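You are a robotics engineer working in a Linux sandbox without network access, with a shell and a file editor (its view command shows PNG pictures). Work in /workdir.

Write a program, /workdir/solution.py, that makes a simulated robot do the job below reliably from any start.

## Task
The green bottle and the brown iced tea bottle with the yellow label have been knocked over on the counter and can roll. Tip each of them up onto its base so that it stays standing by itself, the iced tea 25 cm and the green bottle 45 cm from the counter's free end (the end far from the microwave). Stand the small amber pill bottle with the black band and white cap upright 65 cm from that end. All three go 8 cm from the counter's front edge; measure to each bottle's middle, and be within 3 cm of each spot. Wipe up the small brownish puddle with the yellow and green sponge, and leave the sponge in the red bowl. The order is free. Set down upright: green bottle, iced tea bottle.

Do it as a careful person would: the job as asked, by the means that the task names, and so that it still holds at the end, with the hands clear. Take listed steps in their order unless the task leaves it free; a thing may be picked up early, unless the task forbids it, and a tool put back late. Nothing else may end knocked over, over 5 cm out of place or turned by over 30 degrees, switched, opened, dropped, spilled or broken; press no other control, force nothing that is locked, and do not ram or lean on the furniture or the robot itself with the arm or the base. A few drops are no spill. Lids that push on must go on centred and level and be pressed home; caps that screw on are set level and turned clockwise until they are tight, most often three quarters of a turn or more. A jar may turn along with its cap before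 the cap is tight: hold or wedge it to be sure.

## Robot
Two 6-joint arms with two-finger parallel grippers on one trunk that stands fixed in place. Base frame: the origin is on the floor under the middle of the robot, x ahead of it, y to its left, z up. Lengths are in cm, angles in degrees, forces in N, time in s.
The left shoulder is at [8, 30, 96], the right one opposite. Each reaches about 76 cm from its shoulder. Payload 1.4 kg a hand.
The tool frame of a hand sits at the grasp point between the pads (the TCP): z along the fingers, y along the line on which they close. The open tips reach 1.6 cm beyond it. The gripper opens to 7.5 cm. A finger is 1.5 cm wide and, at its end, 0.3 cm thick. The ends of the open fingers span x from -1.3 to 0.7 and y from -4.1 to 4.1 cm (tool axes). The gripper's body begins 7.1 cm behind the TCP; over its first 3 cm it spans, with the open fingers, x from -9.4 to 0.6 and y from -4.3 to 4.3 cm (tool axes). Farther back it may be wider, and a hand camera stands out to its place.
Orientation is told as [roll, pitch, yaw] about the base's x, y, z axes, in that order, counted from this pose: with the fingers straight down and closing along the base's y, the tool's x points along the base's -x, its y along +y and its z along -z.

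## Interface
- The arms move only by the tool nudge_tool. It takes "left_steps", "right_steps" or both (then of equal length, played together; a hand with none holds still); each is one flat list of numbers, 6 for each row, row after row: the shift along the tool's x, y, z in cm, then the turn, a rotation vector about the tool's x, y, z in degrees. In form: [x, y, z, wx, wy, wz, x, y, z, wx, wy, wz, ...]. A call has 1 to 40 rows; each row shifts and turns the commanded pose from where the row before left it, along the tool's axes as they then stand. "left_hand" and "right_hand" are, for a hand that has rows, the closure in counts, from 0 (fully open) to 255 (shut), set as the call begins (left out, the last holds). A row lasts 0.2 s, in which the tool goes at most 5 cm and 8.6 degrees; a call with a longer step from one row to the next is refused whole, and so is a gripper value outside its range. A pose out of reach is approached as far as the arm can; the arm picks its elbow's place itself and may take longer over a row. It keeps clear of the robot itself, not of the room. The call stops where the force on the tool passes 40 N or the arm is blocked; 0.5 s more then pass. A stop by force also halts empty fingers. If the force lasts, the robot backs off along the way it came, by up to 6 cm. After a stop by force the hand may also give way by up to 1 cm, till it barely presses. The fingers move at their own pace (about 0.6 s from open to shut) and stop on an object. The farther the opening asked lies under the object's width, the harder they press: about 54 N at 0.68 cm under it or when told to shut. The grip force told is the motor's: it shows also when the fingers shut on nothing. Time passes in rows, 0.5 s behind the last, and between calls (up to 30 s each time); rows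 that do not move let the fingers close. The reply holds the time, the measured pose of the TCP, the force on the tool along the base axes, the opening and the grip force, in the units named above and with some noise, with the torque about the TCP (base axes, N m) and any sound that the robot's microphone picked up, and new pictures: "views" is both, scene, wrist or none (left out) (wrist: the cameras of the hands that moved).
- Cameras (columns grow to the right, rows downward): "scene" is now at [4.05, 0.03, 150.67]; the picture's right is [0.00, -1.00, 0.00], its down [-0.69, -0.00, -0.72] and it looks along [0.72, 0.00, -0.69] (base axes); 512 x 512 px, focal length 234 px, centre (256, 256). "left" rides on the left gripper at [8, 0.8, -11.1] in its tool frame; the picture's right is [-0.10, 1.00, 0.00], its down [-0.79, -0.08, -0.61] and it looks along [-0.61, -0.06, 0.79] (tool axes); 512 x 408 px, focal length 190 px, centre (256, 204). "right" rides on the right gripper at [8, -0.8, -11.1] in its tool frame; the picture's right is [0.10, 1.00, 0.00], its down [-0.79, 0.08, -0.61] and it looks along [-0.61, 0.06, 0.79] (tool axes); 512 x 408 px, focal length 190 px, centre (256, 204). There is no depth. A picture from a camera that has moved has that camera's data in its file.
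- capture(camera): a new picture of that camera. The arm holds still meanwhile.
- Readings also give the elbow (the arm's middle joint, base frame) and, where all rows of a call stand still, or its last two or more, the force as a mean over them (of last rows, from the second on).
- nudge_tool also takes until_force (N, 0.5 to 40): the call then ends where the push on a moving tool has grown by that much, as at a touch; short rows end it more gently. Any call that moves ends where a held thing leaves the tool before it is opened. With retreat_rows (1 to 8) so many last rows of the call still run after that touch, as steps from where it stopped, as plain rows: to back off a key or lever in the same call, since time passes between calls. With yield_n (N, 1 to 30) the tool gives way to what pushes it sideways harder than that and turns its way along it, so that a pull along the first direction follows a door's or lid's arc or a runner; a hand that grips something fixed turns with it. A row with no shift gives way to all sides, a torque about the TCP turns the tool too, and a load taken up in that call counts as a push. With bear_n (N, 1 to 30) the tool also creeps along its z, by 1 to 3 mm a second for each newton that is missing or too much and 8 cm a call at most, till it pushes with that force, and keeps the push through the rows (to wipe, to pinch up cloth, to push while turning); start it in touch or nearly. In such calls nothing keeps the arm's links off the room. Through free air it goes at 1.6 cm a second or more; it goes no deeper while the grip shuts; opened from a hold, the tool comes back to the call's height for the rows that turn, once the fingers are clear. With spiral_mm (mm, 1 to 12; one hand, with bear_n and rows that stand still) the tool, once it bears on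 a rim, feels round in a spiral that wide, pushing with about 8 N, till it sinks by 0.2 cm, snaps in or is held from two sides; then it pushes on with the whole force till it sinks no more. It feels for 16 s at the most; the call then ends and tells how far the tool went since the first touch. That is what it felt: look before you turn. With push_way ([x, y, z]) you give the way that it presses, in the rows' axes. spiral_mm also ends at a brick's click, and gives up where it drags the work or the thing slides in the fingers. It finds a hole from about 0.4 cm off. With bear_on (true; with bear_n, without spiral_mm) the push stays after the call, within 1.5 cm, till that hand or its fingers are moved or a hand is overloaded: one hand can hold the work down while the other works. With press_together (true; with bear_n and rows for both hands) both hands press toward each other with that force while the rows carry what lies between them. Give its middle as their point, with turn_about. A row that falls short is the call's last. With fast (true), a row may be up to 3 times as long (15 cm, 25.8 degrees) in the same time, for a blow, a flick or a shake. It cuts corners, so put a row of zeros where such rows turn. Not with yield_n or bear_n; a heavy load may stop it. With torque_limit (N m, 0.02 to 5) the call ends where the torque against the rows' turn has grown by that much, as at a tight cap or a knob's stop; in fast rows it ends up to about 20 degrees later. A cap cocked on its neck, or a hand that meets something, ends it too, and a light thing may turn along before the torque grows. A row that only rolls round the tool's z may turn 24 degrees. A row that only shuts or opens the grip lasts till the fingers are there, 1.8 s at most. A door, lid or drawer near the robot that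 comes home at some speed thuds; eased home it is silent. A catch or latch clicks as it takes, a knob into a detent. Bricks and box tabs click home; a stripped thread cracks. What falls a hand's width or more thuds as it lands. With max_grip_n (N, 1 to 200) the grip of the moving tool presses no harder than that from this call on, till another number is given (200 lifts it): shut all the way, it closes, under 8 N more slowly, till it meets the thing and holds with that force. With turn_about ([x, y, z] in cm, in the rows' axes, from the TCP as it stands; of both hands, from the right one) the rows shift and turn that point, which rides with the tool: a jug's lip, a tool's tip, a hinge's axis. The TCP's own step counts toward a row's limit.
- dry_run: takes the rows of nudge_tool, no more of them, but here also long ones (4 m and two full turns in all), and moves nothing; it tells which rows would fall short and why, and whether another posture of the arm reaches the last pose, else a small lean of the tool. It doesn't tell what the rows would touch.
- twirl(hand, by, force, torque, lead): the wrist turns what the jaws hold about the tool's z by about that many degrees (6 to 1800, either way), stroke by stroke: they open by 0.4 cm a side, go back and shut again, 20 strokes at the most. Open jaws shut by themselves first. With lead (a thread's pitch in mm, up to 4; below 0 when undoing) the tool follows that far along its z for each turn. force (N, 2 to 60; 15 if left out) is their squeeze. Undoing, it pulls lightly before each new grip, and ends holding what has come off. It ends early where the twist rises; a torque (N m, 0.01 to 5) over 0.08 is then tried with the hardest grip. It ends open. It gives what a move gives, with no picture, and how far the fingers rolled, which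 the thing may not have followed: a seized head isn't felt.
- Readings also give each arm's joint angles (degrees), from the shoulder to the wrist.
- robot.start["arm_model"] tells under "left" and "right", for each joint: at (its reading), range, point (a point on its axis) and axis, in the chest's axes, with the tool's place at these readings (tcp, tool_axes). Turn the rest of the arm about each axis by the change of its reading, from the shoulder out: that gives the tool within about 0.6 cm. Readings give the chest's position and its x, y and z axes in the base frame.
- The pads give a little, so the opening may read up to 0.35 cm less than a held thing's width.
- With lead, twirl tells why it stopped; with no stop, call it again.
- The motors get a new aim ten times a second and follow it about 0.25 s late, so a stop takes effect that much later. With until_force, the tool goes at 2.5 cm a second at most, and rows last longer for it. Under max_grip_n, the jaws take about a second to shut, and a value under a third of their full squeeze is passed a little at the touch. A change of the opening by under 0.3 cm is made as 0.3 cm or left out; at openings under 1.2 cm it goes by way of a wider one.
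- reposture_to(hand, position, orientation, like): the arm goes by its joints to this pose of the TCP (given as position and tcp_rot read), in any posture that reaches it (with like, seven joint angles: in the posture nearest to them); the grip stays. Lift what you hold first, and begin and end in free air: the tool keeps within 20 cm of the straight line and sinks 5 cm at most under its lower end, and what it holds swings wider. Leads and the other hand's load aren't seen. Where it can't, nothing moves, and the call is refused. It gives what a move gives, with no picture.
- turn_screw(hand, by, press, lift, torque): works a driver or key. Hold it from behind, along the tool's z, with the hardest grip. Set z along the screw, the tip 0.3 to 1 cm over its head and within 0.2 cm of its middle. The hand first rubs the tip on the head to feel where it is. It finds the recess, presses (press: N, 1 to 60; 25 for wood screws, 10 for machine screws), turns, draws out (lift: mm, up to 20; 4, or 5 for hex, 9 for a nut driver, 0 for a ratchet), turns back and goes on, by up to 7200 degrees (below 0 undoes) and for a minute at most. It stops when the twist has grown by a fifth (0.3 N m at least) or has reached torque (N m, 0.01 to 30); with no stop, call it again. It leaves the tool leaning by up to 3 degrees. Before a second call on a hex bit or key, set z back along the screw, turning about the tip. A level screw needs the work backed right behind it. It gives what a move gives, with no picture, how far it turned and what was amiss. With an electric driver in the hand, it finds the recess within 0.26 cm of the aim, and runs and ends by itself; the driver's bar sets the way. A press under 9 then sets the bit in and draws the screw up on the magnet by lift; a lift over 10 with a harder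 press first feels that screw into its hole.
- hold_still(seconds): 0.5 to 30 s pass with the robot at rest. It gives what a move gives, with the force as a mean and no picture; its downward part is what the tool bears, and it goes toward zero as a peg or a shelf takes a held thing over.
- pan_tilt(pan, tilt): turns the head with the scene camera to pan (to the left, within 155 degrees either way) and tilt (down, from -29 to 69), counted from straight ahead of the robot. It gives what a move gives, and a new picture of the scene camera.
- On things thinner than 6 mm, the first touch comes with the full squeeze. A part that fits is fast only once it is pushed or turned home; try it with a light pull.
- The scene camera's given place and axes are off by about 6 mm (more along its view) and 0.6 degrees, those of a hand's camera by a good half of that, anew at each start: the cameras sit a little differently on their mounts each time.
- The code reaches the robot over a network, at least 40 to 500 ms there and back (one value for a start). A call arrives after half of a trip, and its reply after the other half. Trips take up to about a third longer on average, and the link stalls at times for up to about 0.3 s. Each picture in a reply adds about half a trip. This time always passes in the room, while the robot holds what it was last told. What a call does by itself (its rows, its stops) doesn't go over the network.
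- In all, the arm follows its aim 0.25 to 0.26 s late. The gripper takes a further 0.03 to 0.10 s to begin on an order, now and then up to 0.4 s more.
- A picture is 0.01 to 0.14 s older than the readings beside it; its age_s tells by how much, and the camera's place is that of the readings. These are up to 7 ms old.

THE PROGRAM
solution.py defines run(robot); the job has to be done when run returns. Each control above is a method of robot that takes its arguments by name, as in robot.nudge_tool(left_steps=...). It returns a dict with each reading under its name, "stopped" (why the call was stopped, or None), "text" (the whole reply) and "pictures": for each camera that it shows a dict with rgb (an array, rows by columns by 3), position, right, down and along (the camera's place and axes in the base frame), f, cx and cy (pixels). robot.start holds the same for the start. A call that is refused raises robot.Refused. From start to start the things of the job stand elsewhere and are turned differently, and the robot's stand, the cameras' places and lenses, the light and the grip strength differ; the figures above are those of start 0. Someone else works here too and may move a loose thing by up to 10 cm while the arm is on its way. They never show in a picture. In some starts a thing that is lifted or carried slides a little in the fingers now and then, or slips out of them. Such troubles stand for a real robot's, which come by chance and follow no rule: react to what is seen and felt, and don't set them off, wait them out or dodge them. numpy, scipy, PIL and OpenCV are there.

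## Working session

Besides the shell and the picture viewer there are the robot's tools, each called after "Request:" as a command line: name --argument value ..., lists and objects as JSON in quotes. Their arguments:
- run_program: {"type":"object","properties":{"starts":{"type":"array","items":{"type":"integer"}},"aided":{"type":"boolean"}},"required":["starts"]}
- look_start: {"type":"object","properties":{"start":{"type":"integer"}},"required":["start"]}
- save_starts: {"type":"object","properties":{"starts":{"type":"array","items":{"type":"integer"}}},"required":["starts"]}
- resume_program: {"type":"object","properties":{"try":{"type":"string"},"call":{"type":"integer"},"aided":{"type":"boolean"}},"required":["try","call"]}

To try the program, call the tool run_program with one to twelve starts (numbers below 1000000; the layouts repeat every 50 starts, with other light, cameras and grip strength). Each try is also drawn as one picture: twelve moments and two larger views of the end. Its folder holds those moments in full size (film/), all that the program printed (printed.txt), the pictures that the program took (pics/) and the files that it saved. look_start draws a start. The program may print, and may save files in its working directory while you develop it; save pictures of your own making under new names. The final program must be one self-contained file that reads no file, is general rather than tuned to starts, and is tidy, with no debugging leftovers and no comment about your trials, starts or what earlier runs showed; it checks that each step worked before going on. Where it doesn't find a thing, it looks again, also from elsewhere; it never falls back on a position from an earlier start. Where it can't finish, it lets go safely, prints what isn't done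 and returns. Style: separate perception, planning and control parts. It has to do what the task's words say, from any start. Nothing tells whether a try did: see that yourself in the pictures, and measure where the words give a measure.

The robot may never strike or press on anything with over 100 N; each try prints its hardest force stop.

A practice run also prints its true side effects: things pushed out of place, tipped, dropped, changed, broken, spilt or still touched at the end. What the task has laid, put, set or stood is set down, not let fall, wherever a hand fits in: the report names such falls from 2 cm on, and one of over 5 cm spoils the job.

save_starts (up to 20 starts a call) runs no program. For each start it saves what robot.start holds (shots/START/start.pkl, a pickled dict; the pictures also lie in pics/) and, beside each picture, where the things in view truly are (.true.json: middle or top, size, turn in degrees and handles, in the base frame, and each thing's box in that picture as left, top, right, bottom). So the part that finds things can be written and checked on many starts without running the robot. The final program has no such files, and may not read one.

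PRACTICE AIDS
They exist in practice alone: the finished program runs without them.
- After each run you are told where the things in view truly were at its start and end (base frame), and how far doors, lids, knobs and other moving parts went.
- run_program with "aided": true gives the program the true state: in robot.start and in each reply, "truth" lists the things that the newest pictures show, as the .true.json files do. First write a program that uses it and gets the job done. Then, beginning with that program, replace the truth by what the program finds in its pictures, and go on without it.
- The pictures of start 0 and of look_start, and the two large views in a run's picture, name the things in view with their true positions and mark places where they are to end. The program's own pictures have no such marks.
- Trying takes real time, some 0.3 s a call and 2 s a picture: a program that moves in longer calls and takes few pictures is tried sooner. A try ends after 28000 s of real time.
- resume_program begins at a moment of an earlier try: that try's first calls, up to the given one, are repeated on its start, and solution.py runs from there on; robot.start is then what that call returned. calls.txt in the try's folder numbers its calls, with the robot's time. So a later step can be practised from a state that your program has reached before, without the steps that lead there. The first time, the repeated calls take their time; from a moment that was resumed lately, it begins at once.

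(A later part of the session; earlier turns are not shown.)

View /workdir/view/m2.png

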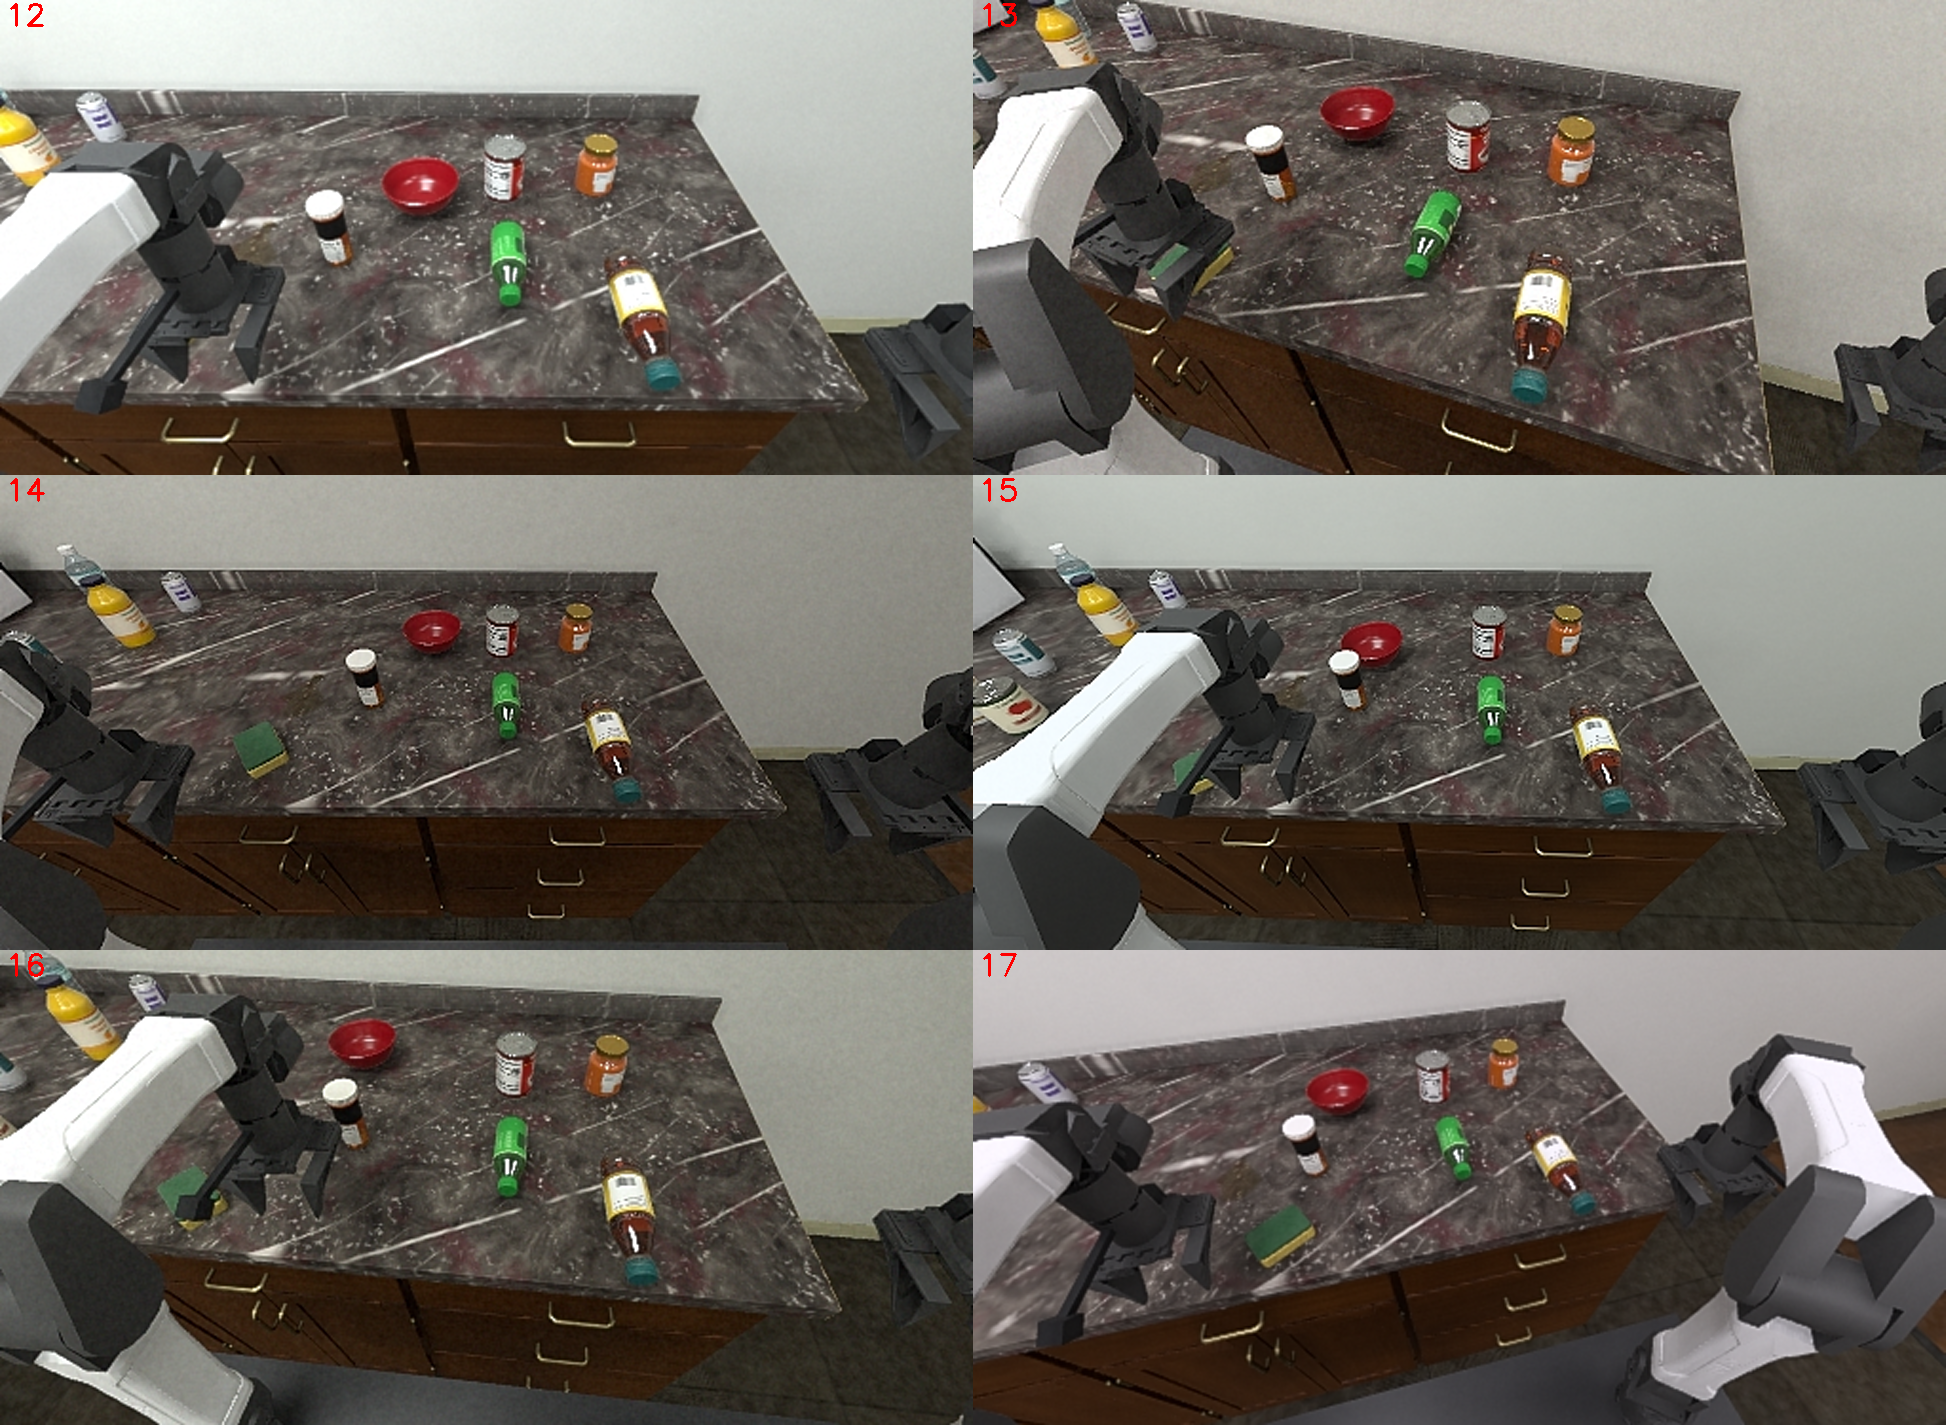

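```bash
cd /workdir; python3 -c "
import json,pickle,numpy as np
for s in list(range(52))+[104,113,1000]:
    t={}
    for c in ['left','right','scene']:
        t.update({x['name']:x for x in json.load(open(f'shots/{s}/pics/000_{c}.true.json'))['things']})
    d=pickle.load(open(f'shots/{s}/start.pkl','rb'))
    c=t['counter top']; o=np.array(c['top'][:2])+[-35.5,-67]
    def r(n):
        if n not in t: return '   -   '
        v=np.array(t[n]['centre'][:2])-o
        return '(%.1f %.1f)'%tuple(v)
    cs=np.array(t['sponge']['corners']); e=[cs[1]-cs[0],cs[2]-cs[1]]; e=max(e,key=lambda v:np.hypot(*v[:2]))
    print(s,'corner',o,c['top'][2],c['yaw'],'pill',r('pill bottle'),'grn',r('green bottle'),t['green bottle']['yaw'],'tea',r('iced tea bottle'),'sp',r('sponge'),int(np.degrees(np.arctan2(e[1],e[0]))%180),'bowl',r('red bowl'),t['red bowl']['centre'][:2],np.round(d['left_position']),np.round(d['right_position']), [k for k in t if k not in ('pill bottle','green bottle','iced tea bottle','sponge','red bowl','counter top','lid','pill bottle cap','green bottle cap') and 'drawer' not in k])
"
```

```text
0 corner [ 33. -50.] 92.5 0.0 pill (24.5 75.0) grn (21.7 46.6) -88.0 tea (11.2 27.9) sp (13.7 103.6) 177 bowl (42.6 67.1) [75.6, 17.1] [ 31.  30. 103.] [ 24. -46. 103.] []
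1 corner [ 33. -50.] 92.5 0.0 pill (24.5 75.0) grn (21.7 46.6) -88.0 tea (11.2 27.9) sp (7.6 96.6) 48 bowl (45.4 77.1) [78.4, 27.1] [ 31.  30. 103.] [ 24. -46. 103.] []
2 corner [ 33. -40.] 92.5 0.0 pill (24.5 75.0) grn (21.7 46.6) -88.0 tea (11.2 27.9) sp (15.7 99.3) 75 bowl (41.4 75.8) [74.4, 35.8] [ 30.  30. 103.] [ 24. -46. 103.] []
3 corner [ 33. -40.] 92.5 0.0 pill (24.5 75.0) grn (21.7 46.6) -88.0 tea (11.2 27.9) sp (5.3 98.4) 63 bowl (45.8 80.6) [78.8, 40.6] [ 30.  30. 103.] [ 24. -46. 103.] []
4 corner [ 28. -65.] 92.5 0.0 pill (24.5 75.0) grn (21.7 46.6) -88.0 tea (11.2 27.9) sp (11.9 74.2) 72 bowl (43.7 64.6) [71.7, -0.4] [ 30.  30. 103.] [ 24. -46. 104.] []
5 corner [ 33. -50.] 92.5 0.0 pill (24.5 75.0) grn (21.7 46.6) -88.0 tea (11.2 27.9) sp (8.1 87.6) 86 bowl (46.9 68.6) [79.9, 18.6] [ 31.  30. 103.] [ 24. -46. 103.] []
6 corner [ 33. -40.] 92.5 0.0 pill (24.5 75.0) grn (21.7 46.6) -88.0 tea (11.2 27.9) sp (14.6 77.5) 148 bowl (42.9 83.8) [75.9, 43.8] [ 31.  30. 103.] [ 24. -46. 103.] []
7 corner [ 33. -55.] 92.5 0.0 pill (24.5 75.0) grn (21.7 46.6) -88.0 tea (11.2 27.9) sp (9.1 84.7) 16 bowl (38.2 66.3) [71.2, 11.3] [ 31.  30. 103.] [ 24. -46. 103.] []
8 corner [ 28. -45.] 92.5 0.0 pill (24.5 75.0) grn (21.7 46.6) -88.0 tea (11.2 27.9) sp (5.4 91.1) 29 bowl (44.1 73.3) [72.1, 28.3] [ 30.  30. 103.] [ 24. -46. 103.] []
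9 corner [ 33. -50.] 92.5 0.0 pill (24.5 75.0) grn (21.7 46.6) -88.0 tea (11.2 27.9) sp (6.7 99.0) 165 bowl (40.5 69.8) [73.5, 19.8] [ 31.  30. 103.] [ 24. -46. 103.] []
10 corner [ 33. -50.] 92.5 0.0 pill (24.5 75.0) grn (21.7 46.6) -88.0 tea (11.2 27.9) sp (8.9 84.7) 112 bowl (37.4 63.3) [70.4, 13.3] [ 31.  30. 103.] [ 24. -46. 103.] []
11 corner [ 33. -55.] 92.5 0.0 pill (24.5 75.0) grn (21.7 46.6) -88.0 tea (11.2 27.9) sp (4.3 99.5) 10 bowl (37.3 73.2) [70.3, 18.2] [ 30.  30. 103.] [ 24. -46. 103.] []
12 corner [ 33. -50.] 92.5 0.0 pill (24.5 75.0) grn (21.7 46.6) -88.0 tea (11.2 27.9) sp (11.4 94.0) 157 bowl (38.6 62.5) [71.6, 12.5] [ 31.  30. 103.] [ 24. -46. 103.] []
13 corner [ 28. -25.] 92.5 0.0 pill (24.5 75.0) grn (21.7 46.6) -88.0 tea (11.2 27.9) sp (6.1 78.4) 169 bowl (45.0 70.0) [73.0, 45.0] [ 24.  46. 103.] [ 38. -41.  88.] []
14 corner [ 33. -50.] 92.5 0.0 pill (24.5 75.0) grn (21.7 46.6) -88.0 tea (11.2 27.9) sp (11.0 92.7) 41 bowl (44.0 64.1) [77.0, 14.1] [ 24.  46. 103.] [ 24. -46. 103.] []
15 corner [ 33. -50.] 92.5 0.0 pill (24.5 75.0) grn (21.7 46.6) -88.0 tea (11.2 27.9) sp (7.3 97.3) 126 bowl (39.2 73.9) [72.2, 23.9] [ 31.  30. 103.] [ 24. -46. 103.] []
16 corner [ 28. -45.] 92.5 0.0 pill (24.5 75.0) grn (21.7 46.6) -88.0 tea (11.2 27.9) sp (8.5 97.0) 52 bowl (48.6 80.1) [76.6, 35.1] [ 31.  30. 103.] [ 24. -46. 103.] []
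17 corner [ 33. -60.] 92.5 0.0 pill (24.5 75.0) grn (21.7 46.6) -88.0 tea (11.2 27.9) sp (9.0 80.4) 122 bowl (43.8 69.3) [76.8, 9.3] [ 31.  30. 103.] [ 24. -46. 103.] []
18 corner [ 33. -55.] 92.5 0.0 pill (24.5 75.0) grn (21.7 46.6) -88.0 tea (11.2 27.9) sp (12.5 91.5) 126 bowl (42.5 62.5) [75.5, 7.5] [ 31.  30. 103.] [ 24. -46. 103.] []
19 corner [ 33. -50.] 92.5 0.0 pill (24.5 75.0) grn (21.7 46.6) -88.0 tea (11.2 27.9) sp (4.7 100.1) 107 bowl (45.1 71.7) [78.1, 21.7] [ 30.  30. 103.] [ 24. -46. 103.] []
20 corner [ 33. -50.] 92.5 0.0 pill (24.5 75.0) grn (21.7 46.6) -88.0 tea (11.2 27.9) sp (4.3 101.0) 73 bowl (41.0 69.0) [74.0, 19.0] [ 31.  30. 103.] [ 24. -46. 103.] []
21 corner [ 28. -45.] 92.5 0.0 pill (24.5 75.0) grn (21.7 46.6) -88.0 tea (11.2 27.9) sp (14.1 86.3) 110 bowl (42.3 84.9) [70.3, 39.9] [ 31.  30. 103.] [ 23. -46. 103.] []
22 corner [ 33. -50.] 92.5 0.0 pill (24.5 75.0) grn (21.7 46.6) -88.0 tea (11.2 27.9) sp (8.8 94.3) 163 bowl (47.4 78.1) [80.4, 28.1] [ 30.  30. 103.] [ 24. -46. 103.] []
23 corner [ 28. -55.] 92.5 0.0 pill (24.5 75.0) grn (21.7 46.6) -88.0 tea (11.2 27.9) sp (11.1 78.5) 57 bowl (41.0 75.9) [69.0, 20.9] [ 31.  30. 103.] [ 24. -46. 103.] []
24 corner [ 33. -60.] 92.5 0.0 pill (24.5 75.0) grn (21.7 46.6) -88.0 tea (11.2 27.9) sp (9.5 88.7) 45 bowl (41.6 78.6) [74.6, 18.6] [ 31.  30. 103.] [ 24. -46. 103.] []
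25 corner [ 33. -50.] 92.5 0.0 pill (24.5 75.0) grn (21.7 46.6) -88.0 tea (11.2 27.9) sp (12.8 95.8) 36 bowl (43.3 74.2) [76.3, 24.2] [ 31.  30. 103.] [ 24. -46. 103.] []
26 corner [ 33. -50.] 92.5 0.0 pill (24.5 75.0) grn (21.7 46.6) -88.0 tea (11.2 27.9) sp (4.4 87.2) 121 bowl (40.3 75.6) [73.3, 25.6] [ 31.  30. 103.] [ 24. -47. 104.] []
27 corner [ 28. -45.] 92.5 0.0 pill (24.5 75.0) grn (21.7 46.6) -88.0 tea (11.2 27.9) sp (8.0 99.2) 72 bowl (40.6 65.0) [68.6, 20.0] [ 31.  30. 103.] [ 24. -46. 103.] []
28 corner [ 28. -45.] 92.5 0.0 pill (24.5 75.0) grn (21.7 46.6) -88.0 tea (11.2 27.9) sp (6.2 80.3) 77 bowl (43.6 76.5) [71.6, 31.5] [ 31.  30. 103.] [ 23. -46. 103.] []
29 corner [ 33. -40.] 92.5 0.0 pill (24.5 75.0) grn (21.7 46.6) -88.0 tea (11.2 27.9) sp (4.2 88.8) 71 bowl (38.9 68.4) [71.9, 28.4] [ 31.  30. 103.] [ 24. -46. 103.] []
30 corner [ 28. -45.] 92.5 0.0 pill (24.5 75.0) grn (21.7 46.6) -88.0 tea (11.2 27.9) sp (13.6 74.1) 163 bowl (48.7 73.4) [76.7, 28.4] [ 31.  30. 103.] [ 24. -46. 103.] []
31 corner [ 33. -55.] 92.5 0.0 pill (24.5 75.0) grn (21.7 46.6) -88.0 tea (11.2 27.9) sp (5.4 78.9) 15 bowl (44.2 83.0) [77.2, 28.0] [ 31.  30. 103.] [ 24. -46. 103.] []
32 corner [ 28. -65.] 92.5 0.0 pill (24.5 75.0) grn (21.7 46.6) -88.0 tea (11.2 27.9) sp (5.9 87.0) 70 bowl (48.2 74.7) [76.2, 9.7] [ 31.  30. 103.] [ 24. -46. 103.] []
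33 corner [ 33. -50.] 92.5 0.0 pill (24.5 75.0) grn (21.7 46.6) -88.0 tea (11.2 27.9) sp (8.4 85.7) 38 bowl (44.1 69.1) [77.1, 19.1] [ 31.  30. 103.] [ 24. -47. 103.] []
34 corner [ 33. -60.] 92.5 0.0 pill (24.5 75.0) grn (21.7 46.6) -88.0 tea (11.2 27.9) sp (11.8 80.5) 76 bowl (42.8 69.1) [75.8, 9.1] [ 31.  30. 103.] [ 25. -47. 103.] []
35 corner [ 33. -55.] 92.5 0.0 pill (24.5 75.0) grn (21.7 46.6) -88.0 tea (11.2 27.9) sp (10.8 91.3) 68 bowl (46.6 78.9) [79.6, 23.9] [ 31.  30. 103.] [ 24. -46. 103.] []
36 corner [ 33. -40.] 92.5 0.0 pill (24.5 75.0) grn (21.7 46.6) -88.0 tea (11.2 27.9) sp (12.6 96.7) 99 bowl (43.8 65.8) [76.8, 25.8] [ 31.  30. 103.] [ 24. -46. 103.] []
37 corner [ 33. -70.] 92.5 0.0 pill (24.5 75.0) grn (21.7 46.6) -88.0 tea (11.2 27.9) sp (4.8 77.9) 155 bowl (45.0 66.4) [78.0, -3.6] [ 31.  30. 103.] [ 24. -46. 103.] []
38 corner [ 33. -50.] 92.5 0.0 pill (24.5 75.0) grn (21.7 46.6) -88.0 tea (11.2 27.9) sp (4.7 90.6) 126 bowl (46.0 75.7) [79.0, 25.7] [ 31.  30. 103.] [ 24. -46. 103.] []
39 corner [ 33. -50.] 92.5 0.0 pill (24.5 75.0) grn (21.7 46.6) -88.0 tea (11.2 27.9) sp (4.3 89.1) 3 bowl (47.1 68.8) [80.1, 18.8] [ 32.  30. 103.] [ 24. -46. 103.] []
40 corner [ 33. -50.] 92.5 0.0 pill (24.5 75.0) grn (21.7 46.6) -88.0 tea (11.2 27.9) sp (13.3 80.6) 34 bowl (46.8 83.5) [79.8, 33.5] [ 31.  30. 103.] [ 24. -46. 103.] []
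41 corner [ 33. -70.] 92.5 0.0 pill (24.5 75.0) grn (21.7 46.6) -88.0 tea (11.2 27.9) sp (6.8 96.4) 81 bowl (43.9 63.0) [76.9, -7.0] [ 31.  30. 103.] [ 24. -46. 103.] []
42 corner [ 33. -55.] 92.5 0.0 pill (24.5 75.0) grn (21.7 46.6) -88.0 tea (11.2 27.9) sp (6.6 99.5) 15 bowl (48.4 78.0) [81.4, 23.0] [ 31.  30. 103.] [ 24. -46. 103.] []
43 corner [ 33. -50.] 92.5 0.0 pill (24.5 75.0) grn (21.7 46.6) -88.0 tea (11.2 27.9) sp (18.4 101.9) 29 bowl (43.6 77.9) [76.6, 27.9] [ 31.  30. 103.] [ 24. -46. 103.] []
44 corner [ 33. -60.] 92.5 0.0 pill (24.5 75.0) grn (21.7 46.6) -88.0 tea (11.2 27.9) sp (9.2 99.0) 57 bowl (37.5 72.7) [70.5, 12.7] [ 31.  30. 103.] [ 24. -46. 103.] []
45 corner [ 33. -50.] 92.5 0.0 pill (24.5 75.0) grn (21.7 46.6) -88.0 tea (11.2 27.9) sp (4.1 78.7) 97 bowl (37.0 78.6) [70.0, 28.6] [ 30.  30. 103.] [ 24. -46. 103.] []
46 corner [ 33. -60.] 92.5 0.0 pill (24.5 75.0) grn (21.7 46.6) -88.0 tea (11.2 27.9) sp (7.2 77.1) 41 bowl (40.3 70.1) [73.3, 10.1] [ 31.  30. 103.] [ 24. -46. 103.] []
47 corner [ 33. -70.] 92.5 0.0 pill (24.5 75.0) grn (21.7 46.6) -88.0 tea (11.2 27.9) sp (5.6 102.0) 15 bowl (40.7 76.8) [73.7, 6.8] [ 30.  30. 103.] [ 24. -46. 103.] []
48 corner [ 28. -65.] 92.5 0.0 pill (24.5 75.0) grn (21.7 46.6) -88.0 tea (11.2 27.9) sp (10.1 86.5) 70 bowl (36.9 69.6) [64.9, 4.6] [ 31.  30. 103.] [ 24. -46. 103.] []
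49 corner [ 33. -70.] 92.5 0.0 pill (24.5 75.0) grn (21.7 46.6) -88.0 tea (11.2 27.9) sp (8.3 80.8) 40 bowl (45.4 63.4) [78.4, -6.6] [ 31.  30. 103.] [ 24. -46. 103.] []
50 corner [ 33. -50.] 92.5 0.0 pill (24.5 75.0) grn (21.7 46.6) -88.0 tea (11.2 27.9) sp (13.7 103.6) 177 bowl (42.6 67.1) [75.6, 17.1] [ 31.  30. 103.] [ 24. -46. 103.] []
51 corner [ 33. -50.] 92.5 0.0 pill (24.5 75.0) grn (21.7 46.6) -88.0 tea (11.2 27.9) sp (7.6 96.6) 48 bowl (45.4 77.1) [78.4, 27.1] [ 31.  30. 103.] [ 24. -46. 103.] []
104 corner [ 28. -65.] 92.5 0.0 pill (24.5 75.0) grn (21.7 46.6) -88.0 tea (11.2 27.9) sp (11.9 74.2) 72 bowl (43.7 64.6) [71.7, -0.4] [ 30.  30. 103.] [ 24. -46. 103.] []
113 corner [ 28. -25.] 92.5 0.0 pill (24.5 75.0) grn (21.7 46.6) -88.0 tea (11.2 27.9) sp (6.1 78.4) 169 bowl (45.0 70.0) [73.0, 45.0] [ 24.  46. 103.] [ 38. -41.  89.] []
1000 corner [ 33. -50.] 92.5 0.0 pill (24.5 75.0) grn (21.7 46.6) -88.0 tea (11.2 27.9) sp (13.7 103.6) 177 bowl (42.6 67.1) [75.6, 17.1] [ 31.  30. 103.] [ 24. -46. 103.] []
```

```bash
cd /workdir; cat > dev/ortho.py <<'E'
import pickle,sys,cv2,json,numpy as np
def load(s):
    d=pickle.load(open(f'shots/{s}/start.pkl','rb'))
    t={}
    for c in ['left','right','scene']:
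        t.update({x['name']:x for x in json.load(open(f'shots/{s}/pics/000_{c}.true.json'))['things']})
    o=np.array(t['counter top']['top'][:2])+[-35.5,-67]
    return d,t,o
def ortho(p,x0,x1,y0,y1,k,z=92.5):
    xs=np.arange(x1,x0,-1/k); ys=np.arange(y1,y0,-1/k)
    X,Y=np.meshgrid(xs,ys,indexing='ij')
    P=np.stack([X,Y,np.full_like(X,z)],-1)-p['position']
    w=P@p['along']
    u=p['cx']+p['f']*(P@p['right'])/w-.5; v=p['cy']+p['f']*(P@p['down'])/w-.5
    return cv2.remap(p['rgb'],u.astype('f4'),v.astype('f4'),cv2.INTER_CUBIC)
if __name__=='__main__':
    ims=[]
    for s in range(50):
        d,t,o=load(s)
        im=ortho(d['pictures']['scene'],o[0]+8,o[0]+42,o[1]+74,o[1]+108,5)
        im=np.clip(im*(100/np.median(im)),0,255).astype('u1')
        cv2.putText(im,str(s),(5,15),0,.5,(255,0,0),2)
        ims.append(im)
    cv2.imwrite('view/o.png',np.vstack([np.hstack(ims[i:i+10]) for i in range(0,50,10)])[...,::-1])
E
python3 dev/ortho.py
```

```text
(no output)
```

View /workdir/view/o.png

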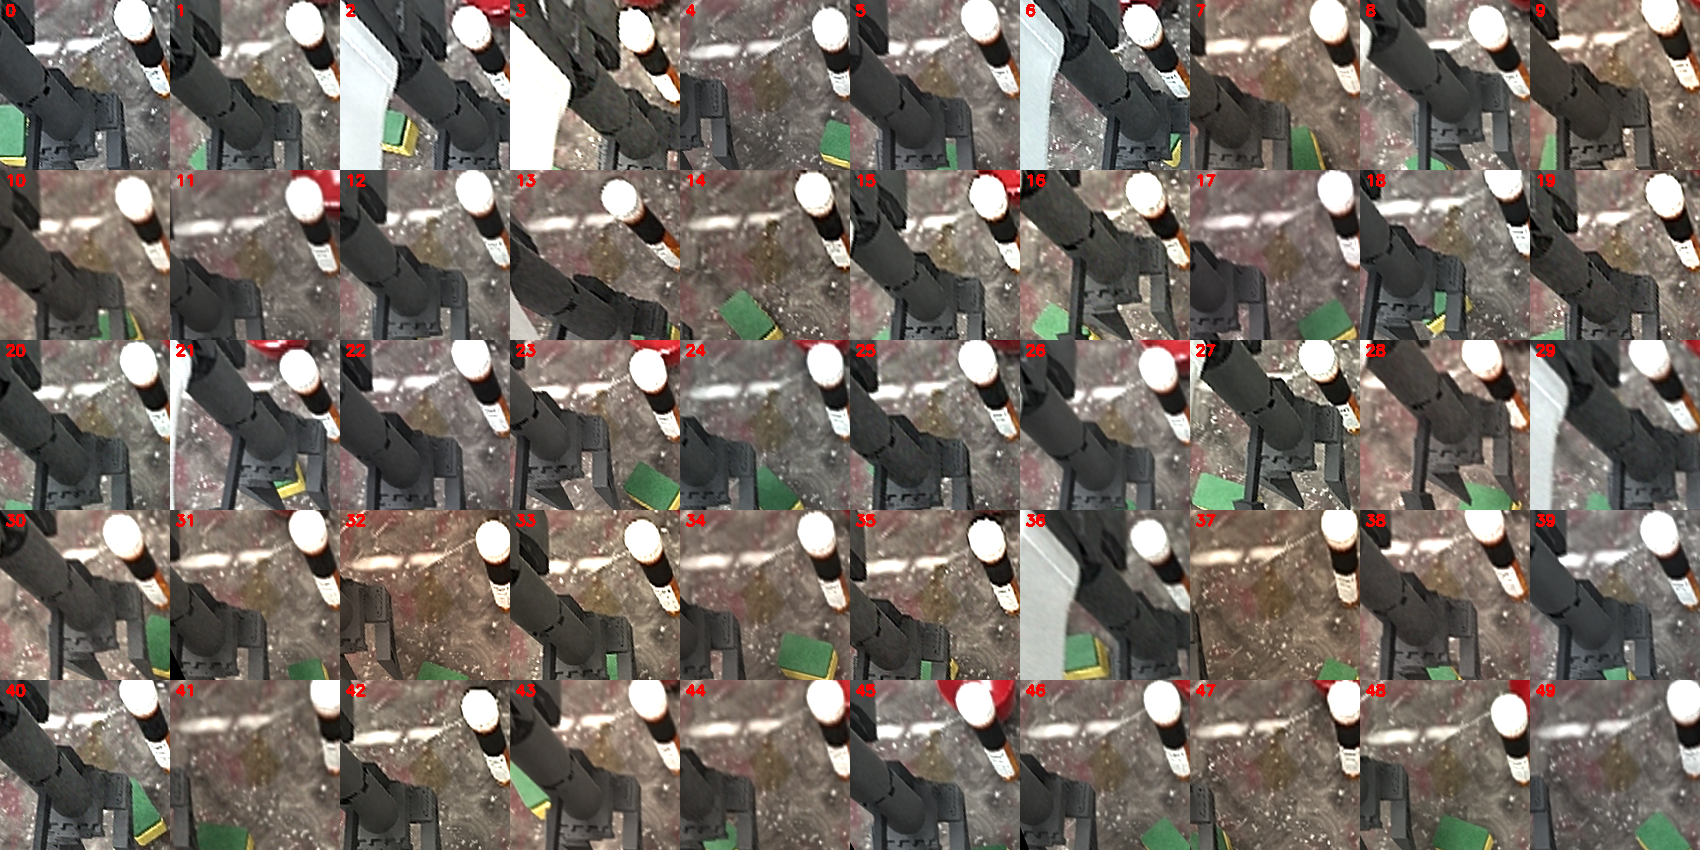

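```bash
cd /workdir; cat > dev/kin.py <<'E'
import pickle,numpy as np
from scipy.spatial.transform import Rotation as Rot
IDX=[0,1,3,4,5,6]
def rot(a,t):
    x,y,z=a; c,s=np.cos(t),np.sin(t); C=1-c
    return np.array([[c+x*x*C,x*y*C-z*s,x*z*C+y*s],[y*x*C+z*s,c+y*y*C,y*z*C-x*s],[z*x*C-y*s,z*y*C+x*s,c+z*z*C]])
class Arm:
    def __init__(s,m,chest=(0,0,96)):
        s.at=np.radians(np.array(m['at'])[IDX]); s.rng=np.radians(np.array(m['range'])[IDX])
        s.pt=np.array(m['point'])[IDX]+chest; s.ax=np.array(m['axis'])[IDX]; s.ax/=np.linalg.norm(s.ax,axis=1)[:,None]
        s.p0=np.array(m['tcp'])+chest; s.R0=Rot.from_matrix(np.array(m['tool_axes']).T).as_matrix()
    def fk(s,q,full=False):
        R=np.eye(3); t=np.zeros(3); A=[];P=[]
        for i in range(6):
            A.append(R@s.ax[i]); P.append(R@s.pt[i]+t)
            Ri=rot(s.ax[i],q[i]-s.at[i]); t=t+R@(s.pt[i]-Ri@s.pt[i]); R=R@Ri
        p=R@s.p0+t; Rt=R@s.R0
        return (p,Rt,np.array(A),np.array(P)) if full else (p,Rt)
if __name__=='__main__':
    np.set_printoptions(precision=3,suppress=True)
    for st in [0,13]:
        d=pickle.load(open(f'shots/{st}/start.pkl','rb'))
        for h in ['left','right']:
            a=Arm(d['arm_model'][h])
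            p,R,A,P=a.fk(np.radians([0,0,90,0,90,0]),True)
            print(st,h,p,'\n',R,'\n',np.hstack([A,P]))
E
python3 dev/kin.py
```

```text
0 left [ 56.53   30.    123.998] 
 [[-0.  0.  1.]
 [ 0.  1. -0.]
 [-1.  0. -0.]] 
 [[  0.      0.     -1.      6.     30.     91.91 ]
 [ -0.      1.      0.      8.     30.     96.   ]
 [ -0.      1.     -0.      8.007  29.999 122.404]
 [ -0.      1.      0.     32.5    29.993 128.397]
 [  0.      0.      1.     39.896  30.003 132.345]
 [ -1.      0.      0.     43.431  30.004 128.396]]
0 right [ 56.52  -30.001 123.996] 
 [[-0. -0.  1.]
 [-0.  1.  0.]
 [-1. -0. -0.]] 
 [[  0.      0.      1.      6.    -30.     91.91 ]
 [ -0.      1.      0.      8.004 -29.995  96.   ]
 [ -0.      1.     -0.      8.004 -29.999 122.399]
 [ -0.      1.      0.     32.496 -30.    128.396]
 [ -0.     -0.     -1.     39.891 -29.999 132.353]
 [  1.      0.     -0.     43.426 -30.002 128.398]]
13 left [ 56.526  29.994 123.998] 
 [[-0.  0.  1.]
 [-0.  1. -0.]
 [-1. -0. -0.]] 
 [[  0.      0.     -1.      6.     30.     91.91 ]
 [  0.      1.      0.      8.004  29.995  96.   ]
 [  0.      1.     -0.      8.004  30.    122.398]
 [  0.      1.      0.     32.497  29.994 128.396]
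 [  0.     -0.      1.     39.892  30.001 132.352]
 [ -1.     -0.      0.     43.428  30.001 128.404]]
13 right [ 56.522 -29.995 124.009] 
 [[ 0. -0.  1.]
 [-0.  1.  0.]
 [-1. -0.  0.]] 
 [[  0.      0.      1.      6.    -30.     91.91 ]
 [ -0.      1.      0.      8.003 -30.     96.   ]
 [ -0.      1.      0.      8.001 -29.996 122.404]
 [ -0.      1.     -0.     32.495 -29.997 128.399]
 [  0.      0.     -1.     39.898 -29.998 132.358]
 [  1.      0.      0.     43.426 -29.996 128.406]]
```

```bash
cd /workdir; cat > dev/ik.py <<'E'
import numpy as np
from kin import *
L1=26.4; L2=np.hypot(24.5,6); B2=np.arctan2(6,24.5); L3=7.4; TZ=16.63; TX=4.4
LO=np.array([-148,-88,2,-88,2,-118.]); HI=np.array([173,118,175,88,178,118.])
def ik(side,p,R):
    s=1 if side=='left' else -1
    W=p-TZ*R[:,2]-TX*R[:,0]-[6,30*s,96]
    az=np.arctan2(W[1],W[0]); er=np.array([np.cos(az),np.sin(az),0]); el=np.array([-np.sin(az),np.cos(az),0])
    z=R[:,2]; yaw=np.arcsin(np.clip(z@el,-1,1)); pitch=np.arctan2(-z[2],z@er)
    r=W@er-2-L3*np.cos(pitch); h=W[2]+L3*np.sin(pitch); D=np.hypot(r,h)
    if D>L1+L2 or D<3: return None
    a1=np.arctan2(h,r)+np.arccos((L1**2+D**2-L2**2)/(2*L1*D))
    e=np.arccos((L1**2+L2**2-D**2)/(2*L1*L2))
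    a2=a1-(np.pi-e)-B2
    q2=np.pi/2-a1; q3=-a2-q2+np.pi/2; q4=pitch+a2
    x0=-np.sin(pitch)*er-np.cos(pitch)*np.array([0,0,1.]); y0=np.cross(z,x0)
    roll=np.arctan2(R[:,0]@y0,R[:,0]@x0)
    return np.degrees([-s*az,q2,q3,q4,np.pi/2+s*yaw,-s*roll])
def margin(q):
    if q is None: return -99
    m=np.minimum(q-LO,HI-q); m[2]=min(q[2]-13.8,175-q[2]); return m.min()
if __name__=='__main__':
    d=pickle.load(open('shots/0/start.pkl','rb'))
    rng=np.random.default_rng(0)
    for h in ['left','right']:
        a=Arm(d['arm_model'][h])
        for i in range(4):
            q=np.array([rng.uniform(-60,60),rng.uniform(0,50),rng.uniform(40,120),rng.uniform(-80,80),rng.uniform(20,160),rng.uniform(-110,110)])
            print(np.round(ik(h,*a.fk(np.radians(q)))-q,2))
    up=np.array([0,0,1.])
    for name,rel,goal,rad,gh in [('tea',(11.2,27.9),25,3.3,9.5),('green',(21.7,46.6),45,2.7,7)]:
      for cx,cy in [(33,-70),(28,-65),(33,-50),(28,-45),(33,-40),(28,-25)]:
        for side in ['left','right']:
            out=[]
            for th in [-20,0,10,20,30,40,50]:
                t=np.radians(th); ax=np.array([-1.,0,0])
                z=-np.cos(t)*up-np.sin(t)*ax; x=np.cos(t)*ax-np.sin(t)*up
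                R=np.stack([x,np.cross(z,x),z],1); p=np.array([cx+rel[0],cy+rel[1],92.5+rad])
                m0=margin(ik(side,p,R)); m1=margin(ik(side,p+[0,0,8],R))
                best=(-99,0)
                for ps in range(-180,180,5):
                    hh=np.array([np.cos(np.radians(ps)),np.sin(np.radians(ps)),0])
                    z=np.cos(t)*hh-np.sin(t)*up; x=np.cos(t)*up+np.sin(t)*hh
                    R=np.stack([x,np.cross(z,x),z],1); p=np.array([cx+8,cy+goal,92.5+gh])
                    m=min(margin(ik(side,p,R)),margin(ik(side,p+[0,0,3],R)))
                    best=max(best,(m,ps))
                out.append('%d:[%d %d|%d@%d]'%(th,m0,m1,*best))
            print(name,cx,cy,side,' '.join(out))
E
python3 dev/ik.py 2>&1 | cut -c1-200 || true; cd /workdir; PYTHONPATH=dev python3 dev/ik.py >/dev/null
```

```text
[-0.02 -0.03  0.08 -0.03  0.    0.01]
[-0.01 -0.02  0.03 -0.02 -0.   -0.02]
[-0.01 -0.    0.    0.   -0.01 -0.  ]
[-0.01 -0.01  0.04 -0.03 -0.   -0.  ]
[-0.   -0.01 -0.01  0.02  0.   -0.01]
[-0.   -0.03  0.05 -0.02 -0.01 -0.  ]
[-0.   -0.03  0.02  0.01 -0.01 -0.01]
[-0.   -0.01  0.01  0.01 -0.   -0.01]
tea 33 -70 left -20:[-99 -99|-99@175] 0:[-99 -99|-99@175] 10:[-99 -99|-99@175] 20:[-99 -99|-99@175] 30:[-99 -99|-99@175] 40:[-99 -99|-99@175] 50:[-99 -99|-99@175]
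tea 33 -70 right -20:[-99 -99|-45@5] 0:[2 -99|-62@40] 10:[18 -4|8@-90] 20:[32 13|18@-85] 30:[47 28|23@40] 40:[61 43|21@-85] 50:[52 58|16@-85]
tea 28 -65 left -20:[-99 -99|-99@175] 0:[-99 -99|-62@-50] 10:[-99 -99|-58@-50] 20:[-99 -99|-99@175] 30:[-99 -99|-99@175] 40:[-99 -99|-99@175] 50:[-99 -99|-99@175]
tea 28 -65 right -20:[-13 -99|-64@5] 0:[12 -8|-62@35] 10:[24 5|8@-80] 20:[36 18|18@-80] 30:[49 30|24@-75] 40:[50 43|21@-75] 50:[39 56|18@-75]
tea 33 -50 left -20:[-99 -99|-27@-5] 0:[-99 -99|-62@10] 10:[-99 -99|-33@0] 20:[-99 -99|-23@-5] 30:[-99 -99|-26@-15] 40:[-99 -99|-32@-25] 50:[-99 -99|-49@-45]
tea 33 -50 right -20:[-99 -99|-52@-10] 0:[4 -99|-62@70] 10:[19 -1|8@-50] 20:[34 15|18@-50] 30:[48 30|23@70] 40:[60 44|19@70] 50:[48 59|16@-50]
tea 28 -45 left -20:[-99 -99|-14@-120] 0:[-99 -99|-62@10] 10:[-99 -99|-7@-125] 20:[-99 -99|2@5] 30:[-99 -99|0@0] 40:[-99 -99|-3@-5] 50:[12 -99|-11@-105]
tea 28 -45 right -20:[-17 -99|-64@-5] 0:[10 -11|-62@75] 10:[22 3|8@80] 20:[35 16|18@80] 30:[47 29|24@75] 40:[54 41|21@75] 50:[44 55|18@75]
tea 33 -40 left -20:[-99 -99|-16@-110] 0:[-99 -99|-62@20] 10:[-99 -99|2@-120] 20:[-99 -99|0@-115] 30:[-99 -99|6@10] 40:[-99 -99|2@-110] 50:[37 -99|-8@-100]
tea 33 -40 right -20:[-99 -99|-45@-5] 0:[-2 -99|-62@85] 10:[14 -99|8@90] 20:[29 9|18@85] 30:[43 25|23@-40] 40:[58 40|21@85] 50:[59 55|16@85]
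tea 28 -25 left -20:[-99 -99|-38@-5] 0:[-3 -99|-62@20] 10:[12 -99|8@20] 20:[25 3|18@-110] 30:[37 18|22@20] 40:[50 32|16@-110] 50:[52 45|13@-105]
tea 28 -25 right -20:[-99 -99|-38@85] 0:[-99 -99|-62@110] 10:[0 -99|8@-20] 20:[17 -99|18@110] 30:[30 8|22@-20] 40:[43 24|16@110] 50:[49 39|13@105]
green 33 -70 left -20:[-99 -99|-27@-5] 0:[-99 -99|-62@10] 10:[-99 -99|-33@0] 20:[-99 -99|-23@-5] 30:[-99 -99|-20@-10] 40:[-99 -99|-26@-20] 50:[-99 -99|-39@-35]
green 33 -70 right -20:[-99 -99|-57@-15] 0:[-99 -99|-62@70] 10:[-99 -99|9@75] 20:[22 -99|18@75] 30:[42 21|27@70] 40:[60 41|24@70] 50:[71 60|21@70]
green 28 -65 left -20:[-99 -99|-14@0] 0:[-99 -99|-62@10] 10:[-99 -99|6@10] 20:[-99 -99|6@-125] 30:[-99 -99|3@-120] 40:[-99 -99|0@-115] 50:[-99 -99|-5@-110]
green 28 -65 right -20:[-99 -99|-70@45] 0:[-99 -99|-62@75] 10:[10 -99|9@-45] 20:[28 6|18@-45] 30:[45 26|28@-40] 40:[61 43|24@-40] 50:[62 60|21@-40]
green 33 -50 left -20:[-99 -99|-31@5] 0:[-99 -99|-62@25] 10:[-99 -99|8@25] 20:[-99 -99|16@-115] 30:[-99 -99|17@-110] 40:[4 -99|17@20] 50:[42 -99|9@-105]
green 33 -50 right -20:[-99 -99|-39@0] 0:[-99 -99|-62@100] 10:[-99 -99|8@-35] 20:[-99 -99|18@105] 30:[9 -99|24@-30] 40:[44 -99|21@-30] 50:[62 43|17@100]
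green 28 -45 left -20:[-99 -99|-40@-10] 0:[-99 -99|-62@20] 10:[-99 -99|8@25] 20:[-99 -99|18@-110] 30:[28 -99|24@-110] 40:[47 26|22@20] 50:[58 46|17@20]
green 28 -45 right -20:[-99 -99|-40@80] 0:[-99 -99|-62@110] 10:[-99 -99|8@-25] 20:[-99 -99|18@110] 30:[21 -99|24@110] 40:[42 13|22@110] 50:[56 41|17@110]
green 33 -40 left -20:[-99 -99|-39@0] 0:[-99 -99|-62@30] 10:[-99 -99|8@35] 20:[-99 -99|18@-105] 30:[27 -99|24@30] 40:[48 26|21@30] 50:[64 49|17@-100]
green 33 -40 right -20:[-99 -99|-31@95] 0:[-99 -99|-62@115] 10:[-99 -99|8@-25] 20:[-99 -99|16@115] 30:[-99 -99|17@110] 40:[-99 -99|17@110] 50:[27 -99|9@105]
green 28 -25 left -20:[-99 -99|-70@-45] 0:[-99 -99|-62@35] 10:[12 -99|9@45] 20:[30 8|18@45] 30:[46 27|28@40] 40:[62 44|24@40] 50:[59 61|21@40]
green 28 -25 right -20:[-99 -99|-14@0] 0:[-99 -99|-62@130] 10:[-99 -99|6@-10] 20:[-99 -99|6@125] 30:[-99 -99|3@120] 40:[-99 -99|0@115] 50:[-99 -99|-5@110]
```

```bash
cd /workdir; cat > solution.py <<'E'
import sys, os, pickle, time
import numpy as np
from scipy.spatial.transform import Rotation as Rot
np.set_printoptions(precision=2,suppress=True,linewidth=200)
R0=np.diag([-1.,1,-1])
def toR(rpy): return Rot.from_euler('xyz',rpy,degrees=True).as_matrix()@R0
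def pose(r,h): return np.array(r[h+'_position']),toR(r[h+'_tcp_rot'])
def tilt(az,th):
    return Rot.from_euler('yz',[-th,az],degrees=True).as_matrix()@R0
LOG=[]
def run(robot):
    print(os.getcwd(), os.listdir('.'), os.path.exists('/workdir/dev'))
    cmd={h:pose(robot.start,h) for h in('left','right')}
    def log(r,h,tag):
        p,R=pose(r,h)
        print(tag,'t',r['time'],'err',p-cmd[h][0],Rot.from_matrix(R@cmd[h][1].T).as_rotvec(degrees=True),'F',r[h+'_wrist_force'],'q',r[h+'_joint angles'],r['stopped'])
        LOG.append((tag,h,r))
    def go(h,p,R,tag,v=2.5,w=5,views='none',**k):
        p0,Ra=cmd[h]; p=np.array(p,float); rv=Rot.from_matrix(Ra.T@R).as_rotvec()
        n=int(max(1,np.ceil(np.linalg.norm(p-p0)/v),np.ceil(np.degrees(np.linalg.norm(rv))/w)))
        rows=[]
        for i in range(n):
            Ri=Ra@Rot.from_rotvec(rv*i/n).as_matrix()
            rows+=list(Ri.T@(p-p0)/n)+list(np.degrees(rv/n))
        r=robot.nudge_tool(**{h+'_steps':[float(x) for x in rows]},views=views,**k)
        cmd[h]=(p,R); log(r,h,tag); return r
    r=robot.hold_still(seconds=1); log(r,'left','still'); print(r['text'])
    r=go('left',[25,58,112],tilt(50,40),'park'); print(r['text'])
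    for i in range(3): go('left',*cmd['left'],'zero')
    r=robot.pan_tilt(pan=0,tilt=45); LOG.append(('scene','',r)); print(r['text'])
    r=robot.pan_tilt(pan=35,tilt=40); LOG.append(('scene','',r))
    r=robot.pan_tilt(pan=0,tilt=69); LOG.append(('scene','',r))
    r=robot.pan_tilt(pan=0,tilt=45)
    go('right',[32,-30,118],tilt(3,35),'up',views='both')
    for i in range(2): go('right',*cmd['right'],'zero')
    go('right',[38,-22.5,112],tilt(3,35),'pre',views='both')
    go('right',[41,-22.3,105],tilt(3,35),'pre2',views='both')
    go('right',[41,-22.0,105],tilt(3,35),'y+.3')
    go('right',[41,-21.7,105],tilt(3,35),'y+.3')
    go('right',[41,-21.4,105],tilt(3,35),'y+.3',views='wrist')
    go('right',[41,-21.7,105],tilt(3,35),'y-.3')
    go('right',[41,-22.0,105],tilt(3,35),'y-.3')
    go('right',[41,-22.3,105],tilt(3,35),'y-.3',views='wrist')
    go('right',[41,-22.3,120],tilt(3,35),'up',views='wrist')
    go('right',[50,-4,110],tilt(3,45),'green',views='both')
    go('right',[40,-5,110],tilt(30,20),'x',views='wrist')
    go('right',[35,-30,118],tilt(3,35),'up')
    go('left',[45,42,115],tilt(10,45),'up',views='both')
    go('left',[57,42,108],tilt(10,40),'puddle',views='both')
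    go('left',[44,53,106],tilt(0,20),'sponge',views='both')
    pickle.dump(LOG,open('log.pkl','wb'))
E
```

```text
(no output)
```

Request:
run_program --starts '[0]' --aided true

```text
start 0: the program ran to its end; ended at 40 s after 27 calls; force stops 1, the hardest at 49 N; side effects: sponge was laid on the spill, not wiped over it; picture: runs/004_start0/film.png
truly, at the start (base frame, cm): pill bottle middle [57.5, 25.0, 98.6], turned 0.0 degrees; counter top top [68.5, 17.0, 92.5], turned 0.0 degrees; green bottle middle [54.7, -3.4, 95.2], turned -88.0 degrees; iced tea bottle middle [44.2, -22.1, 95.8], turned -87.0 degrees; sponge middle [46.7, 53.6, 94.1]; red bowl middle [75.6, 17.1, 95.5], turned -159.0 degrees; pill bottle cap middle [57.5, 25.0, 104.4], turned 0.0 degrees; lid middle [34.5, -22.6, 95.8], turned -87.0 degrees; green bottle cap middle [47.6, -3.4, 95.2], turned -88.0 degrees; second counter drawer middle [55.3, 43.0, 77.3], slid to 0.0 (shut 0.0, open 40.0)
truly, at the end (base frame, cm): pill bottle middle [57.5, 25.0, 98.6], turned 0.0 degrees; counter top top [68.5, 17.0, 92.5], turned 0.0 degrees; green bottle middle [54.7, -3.4, 95.2], turned -88.0 degrees; iced tea bottle middle [44.3, -21.1, 95.8], turned 85.0 degrees; sponge middle [46.7, 53.6, 94.1]; red bowl middle [75.6, 17.1, 95.5], turned -159.0 degrees; lid middle [34.6, -20.4, 95.8], turned 85.0 degrees; pill bottle cap middle [57.5, 25.0, 104.4], turned 0.0 degrees; second counter drawer middle [55.3, 43.0, 77.3], slid to 0.0 (shut 0.0, open 40.0); green bottle cap middle [47.6, -3.4, 95.2], turned -88.0 degrees; top counter drawer middle [55.3, -17.0, 77.3], slid to 0.0 (shut 0.0, open 40.0)
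truly, parts that move: second counter drawer slides from 0 (shut) to 400 (open) mm: 0 at the start, 0 to 0 on the way, 0 at the end; top counter drawer slides from 0 (shut) to 400 (open) mm: 0 at the start, 0 to 0 on the way, 0 at the end
, 1.0]]
head pan, tilt: [0.0, 45.1]
up t 14.2 err [ -8.13 -15.59 -14.29] [-0.8 34.1 -3.2] F [0.7, -1.6, -1.5] q [-35.3, 0.5, 0.0, 90.9, 87.8, 89.5, -35.0] None
zero t 15.2 err [ -8.14 -15.59 -14.29] [-0.8 34.1 -3.2] F [0.8, -2.2, -0.3] q [-35.3, 0.5, 0.0, 90.9, 87.8, 89.5, -35.0] None
zero t 16.0 err [ -8.13 -15.59 -14.29] [-0.8 34.1 -3.2] F [0.4, -1.8, 0.4] q [-35.3, 0.5, 0.0, 90.9, 87.8, 89.5, -35.0] None
pre t 17.6 err [-11.9  -15.73 -16.71] [-0.6  33.6  -3.14] F [3.2, -2.5, 1.5] q [-19.0, -3.7, 0.0, 114.1, 68.3, 89.3, -18.8] None
pre2 t 19.2 err [-16.05 -15.81 -16.9 ] [-0.72 32.8  -3.4 ] F [3.3, 0.5, 2.5] q [-19.7, -2.7, 0.0, 130.0, 50.6, 89.3, -19.2] None
y+.3 t 20.2 err [-16.19 -15.95 -17.02] [-0.75 33.1  -3.3 ] F [1.8, -2.2, 1.1] q [-19.4, -2.7, 0.0, 130.4, 50.5, 89.3, -18.9] None
y+.3 t 21.1 err [-16.28 -15.89 -17.18] [-0.82 33.49 -3.11] F [4.2, -3.6, 1.4] q [-18.6, -2.7, 0.0, 130.9, 50.3, 89.5, -18.4] None
y+.3 t 22.0 err [-16.25 -15.91 -17.24] [-0.72 33.5  -3.08] F [2.7, -1.6, 0.1] q [-17.9, -2.7, 0.0, 131.0, 50.3, 89.5, -17.7] None
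y-.3 t 22.9 err [-16.3  -15.74 -17.23] [-0.82 33.49 -3.11] F [2.2, 0.6, -1.6] q [-18.2, -2.7, 0.0, 131.0, 50.4, 89.5, -18.0] None
y-.3 t 23.8 err [-16.4  -15.71 -17.21] [-0.76 33.5  -3.3 ] F [0.9, 0.8, -2.3] q [-18.9, -2.7, 0.0, 131.0, 50.4, 89.5, -18.5] None
y-.3 t 24.6 err [-16.44 -15.67 -17.22] [-0.76 33.5  -3.3 ] F [-2.8, 1.9, -1.2] q [-19.6, -2.7, 0.0, 130.9, 50.4, 89.5, -19.2] None
up t 26.5 err [ -8.41 -15.93 -19.42] [-0.81 33.09 -3.11] F [-5.1, 0.7, -3.0] q [-15.2, 9.2, 0.0, 88.5, 80.5, 89.5, -15.0] None
green t 29.2 err [-16.48 -26.04 -15.02] [-17.74  35.11  -6.1 ] F [-0.9, -0.3, 1.9] q [9.6, 3.6, 0.0, 108.5, 60.9, 107.5, 5.0] stopped in row 10 (right hand): the force on the tool passed its limit at 49 N (the readings are from after the stop); the commanded pose is now the measured one
x t 31.7 err [-13.15 -23.59 -10.94] [-14.88  30.07  -9.86] F [-2.2, -1.0, -1.9] q [8.8, 7.1, 0.0, 98.5, 87.5, 93.4, -10.8] None
up t 32.6 err [ -8.14   1.14 -18.91] [-10.51  47.52  15.61] F [1.0, 0.7, 0.2] q [8.3, 7.0, 0.0, 98.5, 87.5, 93.5, -11.2] None
up t 35.4 err [-0.35 -0.03 -0.06] [-0.54  0.2   0.51] F [-5.7, -1.3, -5.7] q [-19.2, 6.9, 0.0, 66.1, 62.7, 83.5, -5.9] None
puddle t 37.4 err [-0.35 -0.19 -0.21] [-0.34  0.14 -0.66] F [-12.3, -2.0, -8.1] q [-13.8, 36.7, 0.0, 38.9, 64.7, 87.0, -3.2] None
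sponge t 39.4 err [ 4.02 -1.55  0.24] [ 2.35 -7.58  1.91] F [3.9, 2.0, 0.5] q [-28.4, 39.6, 0.0, 32.2, 82.3, 79.9, -24.6] None
```

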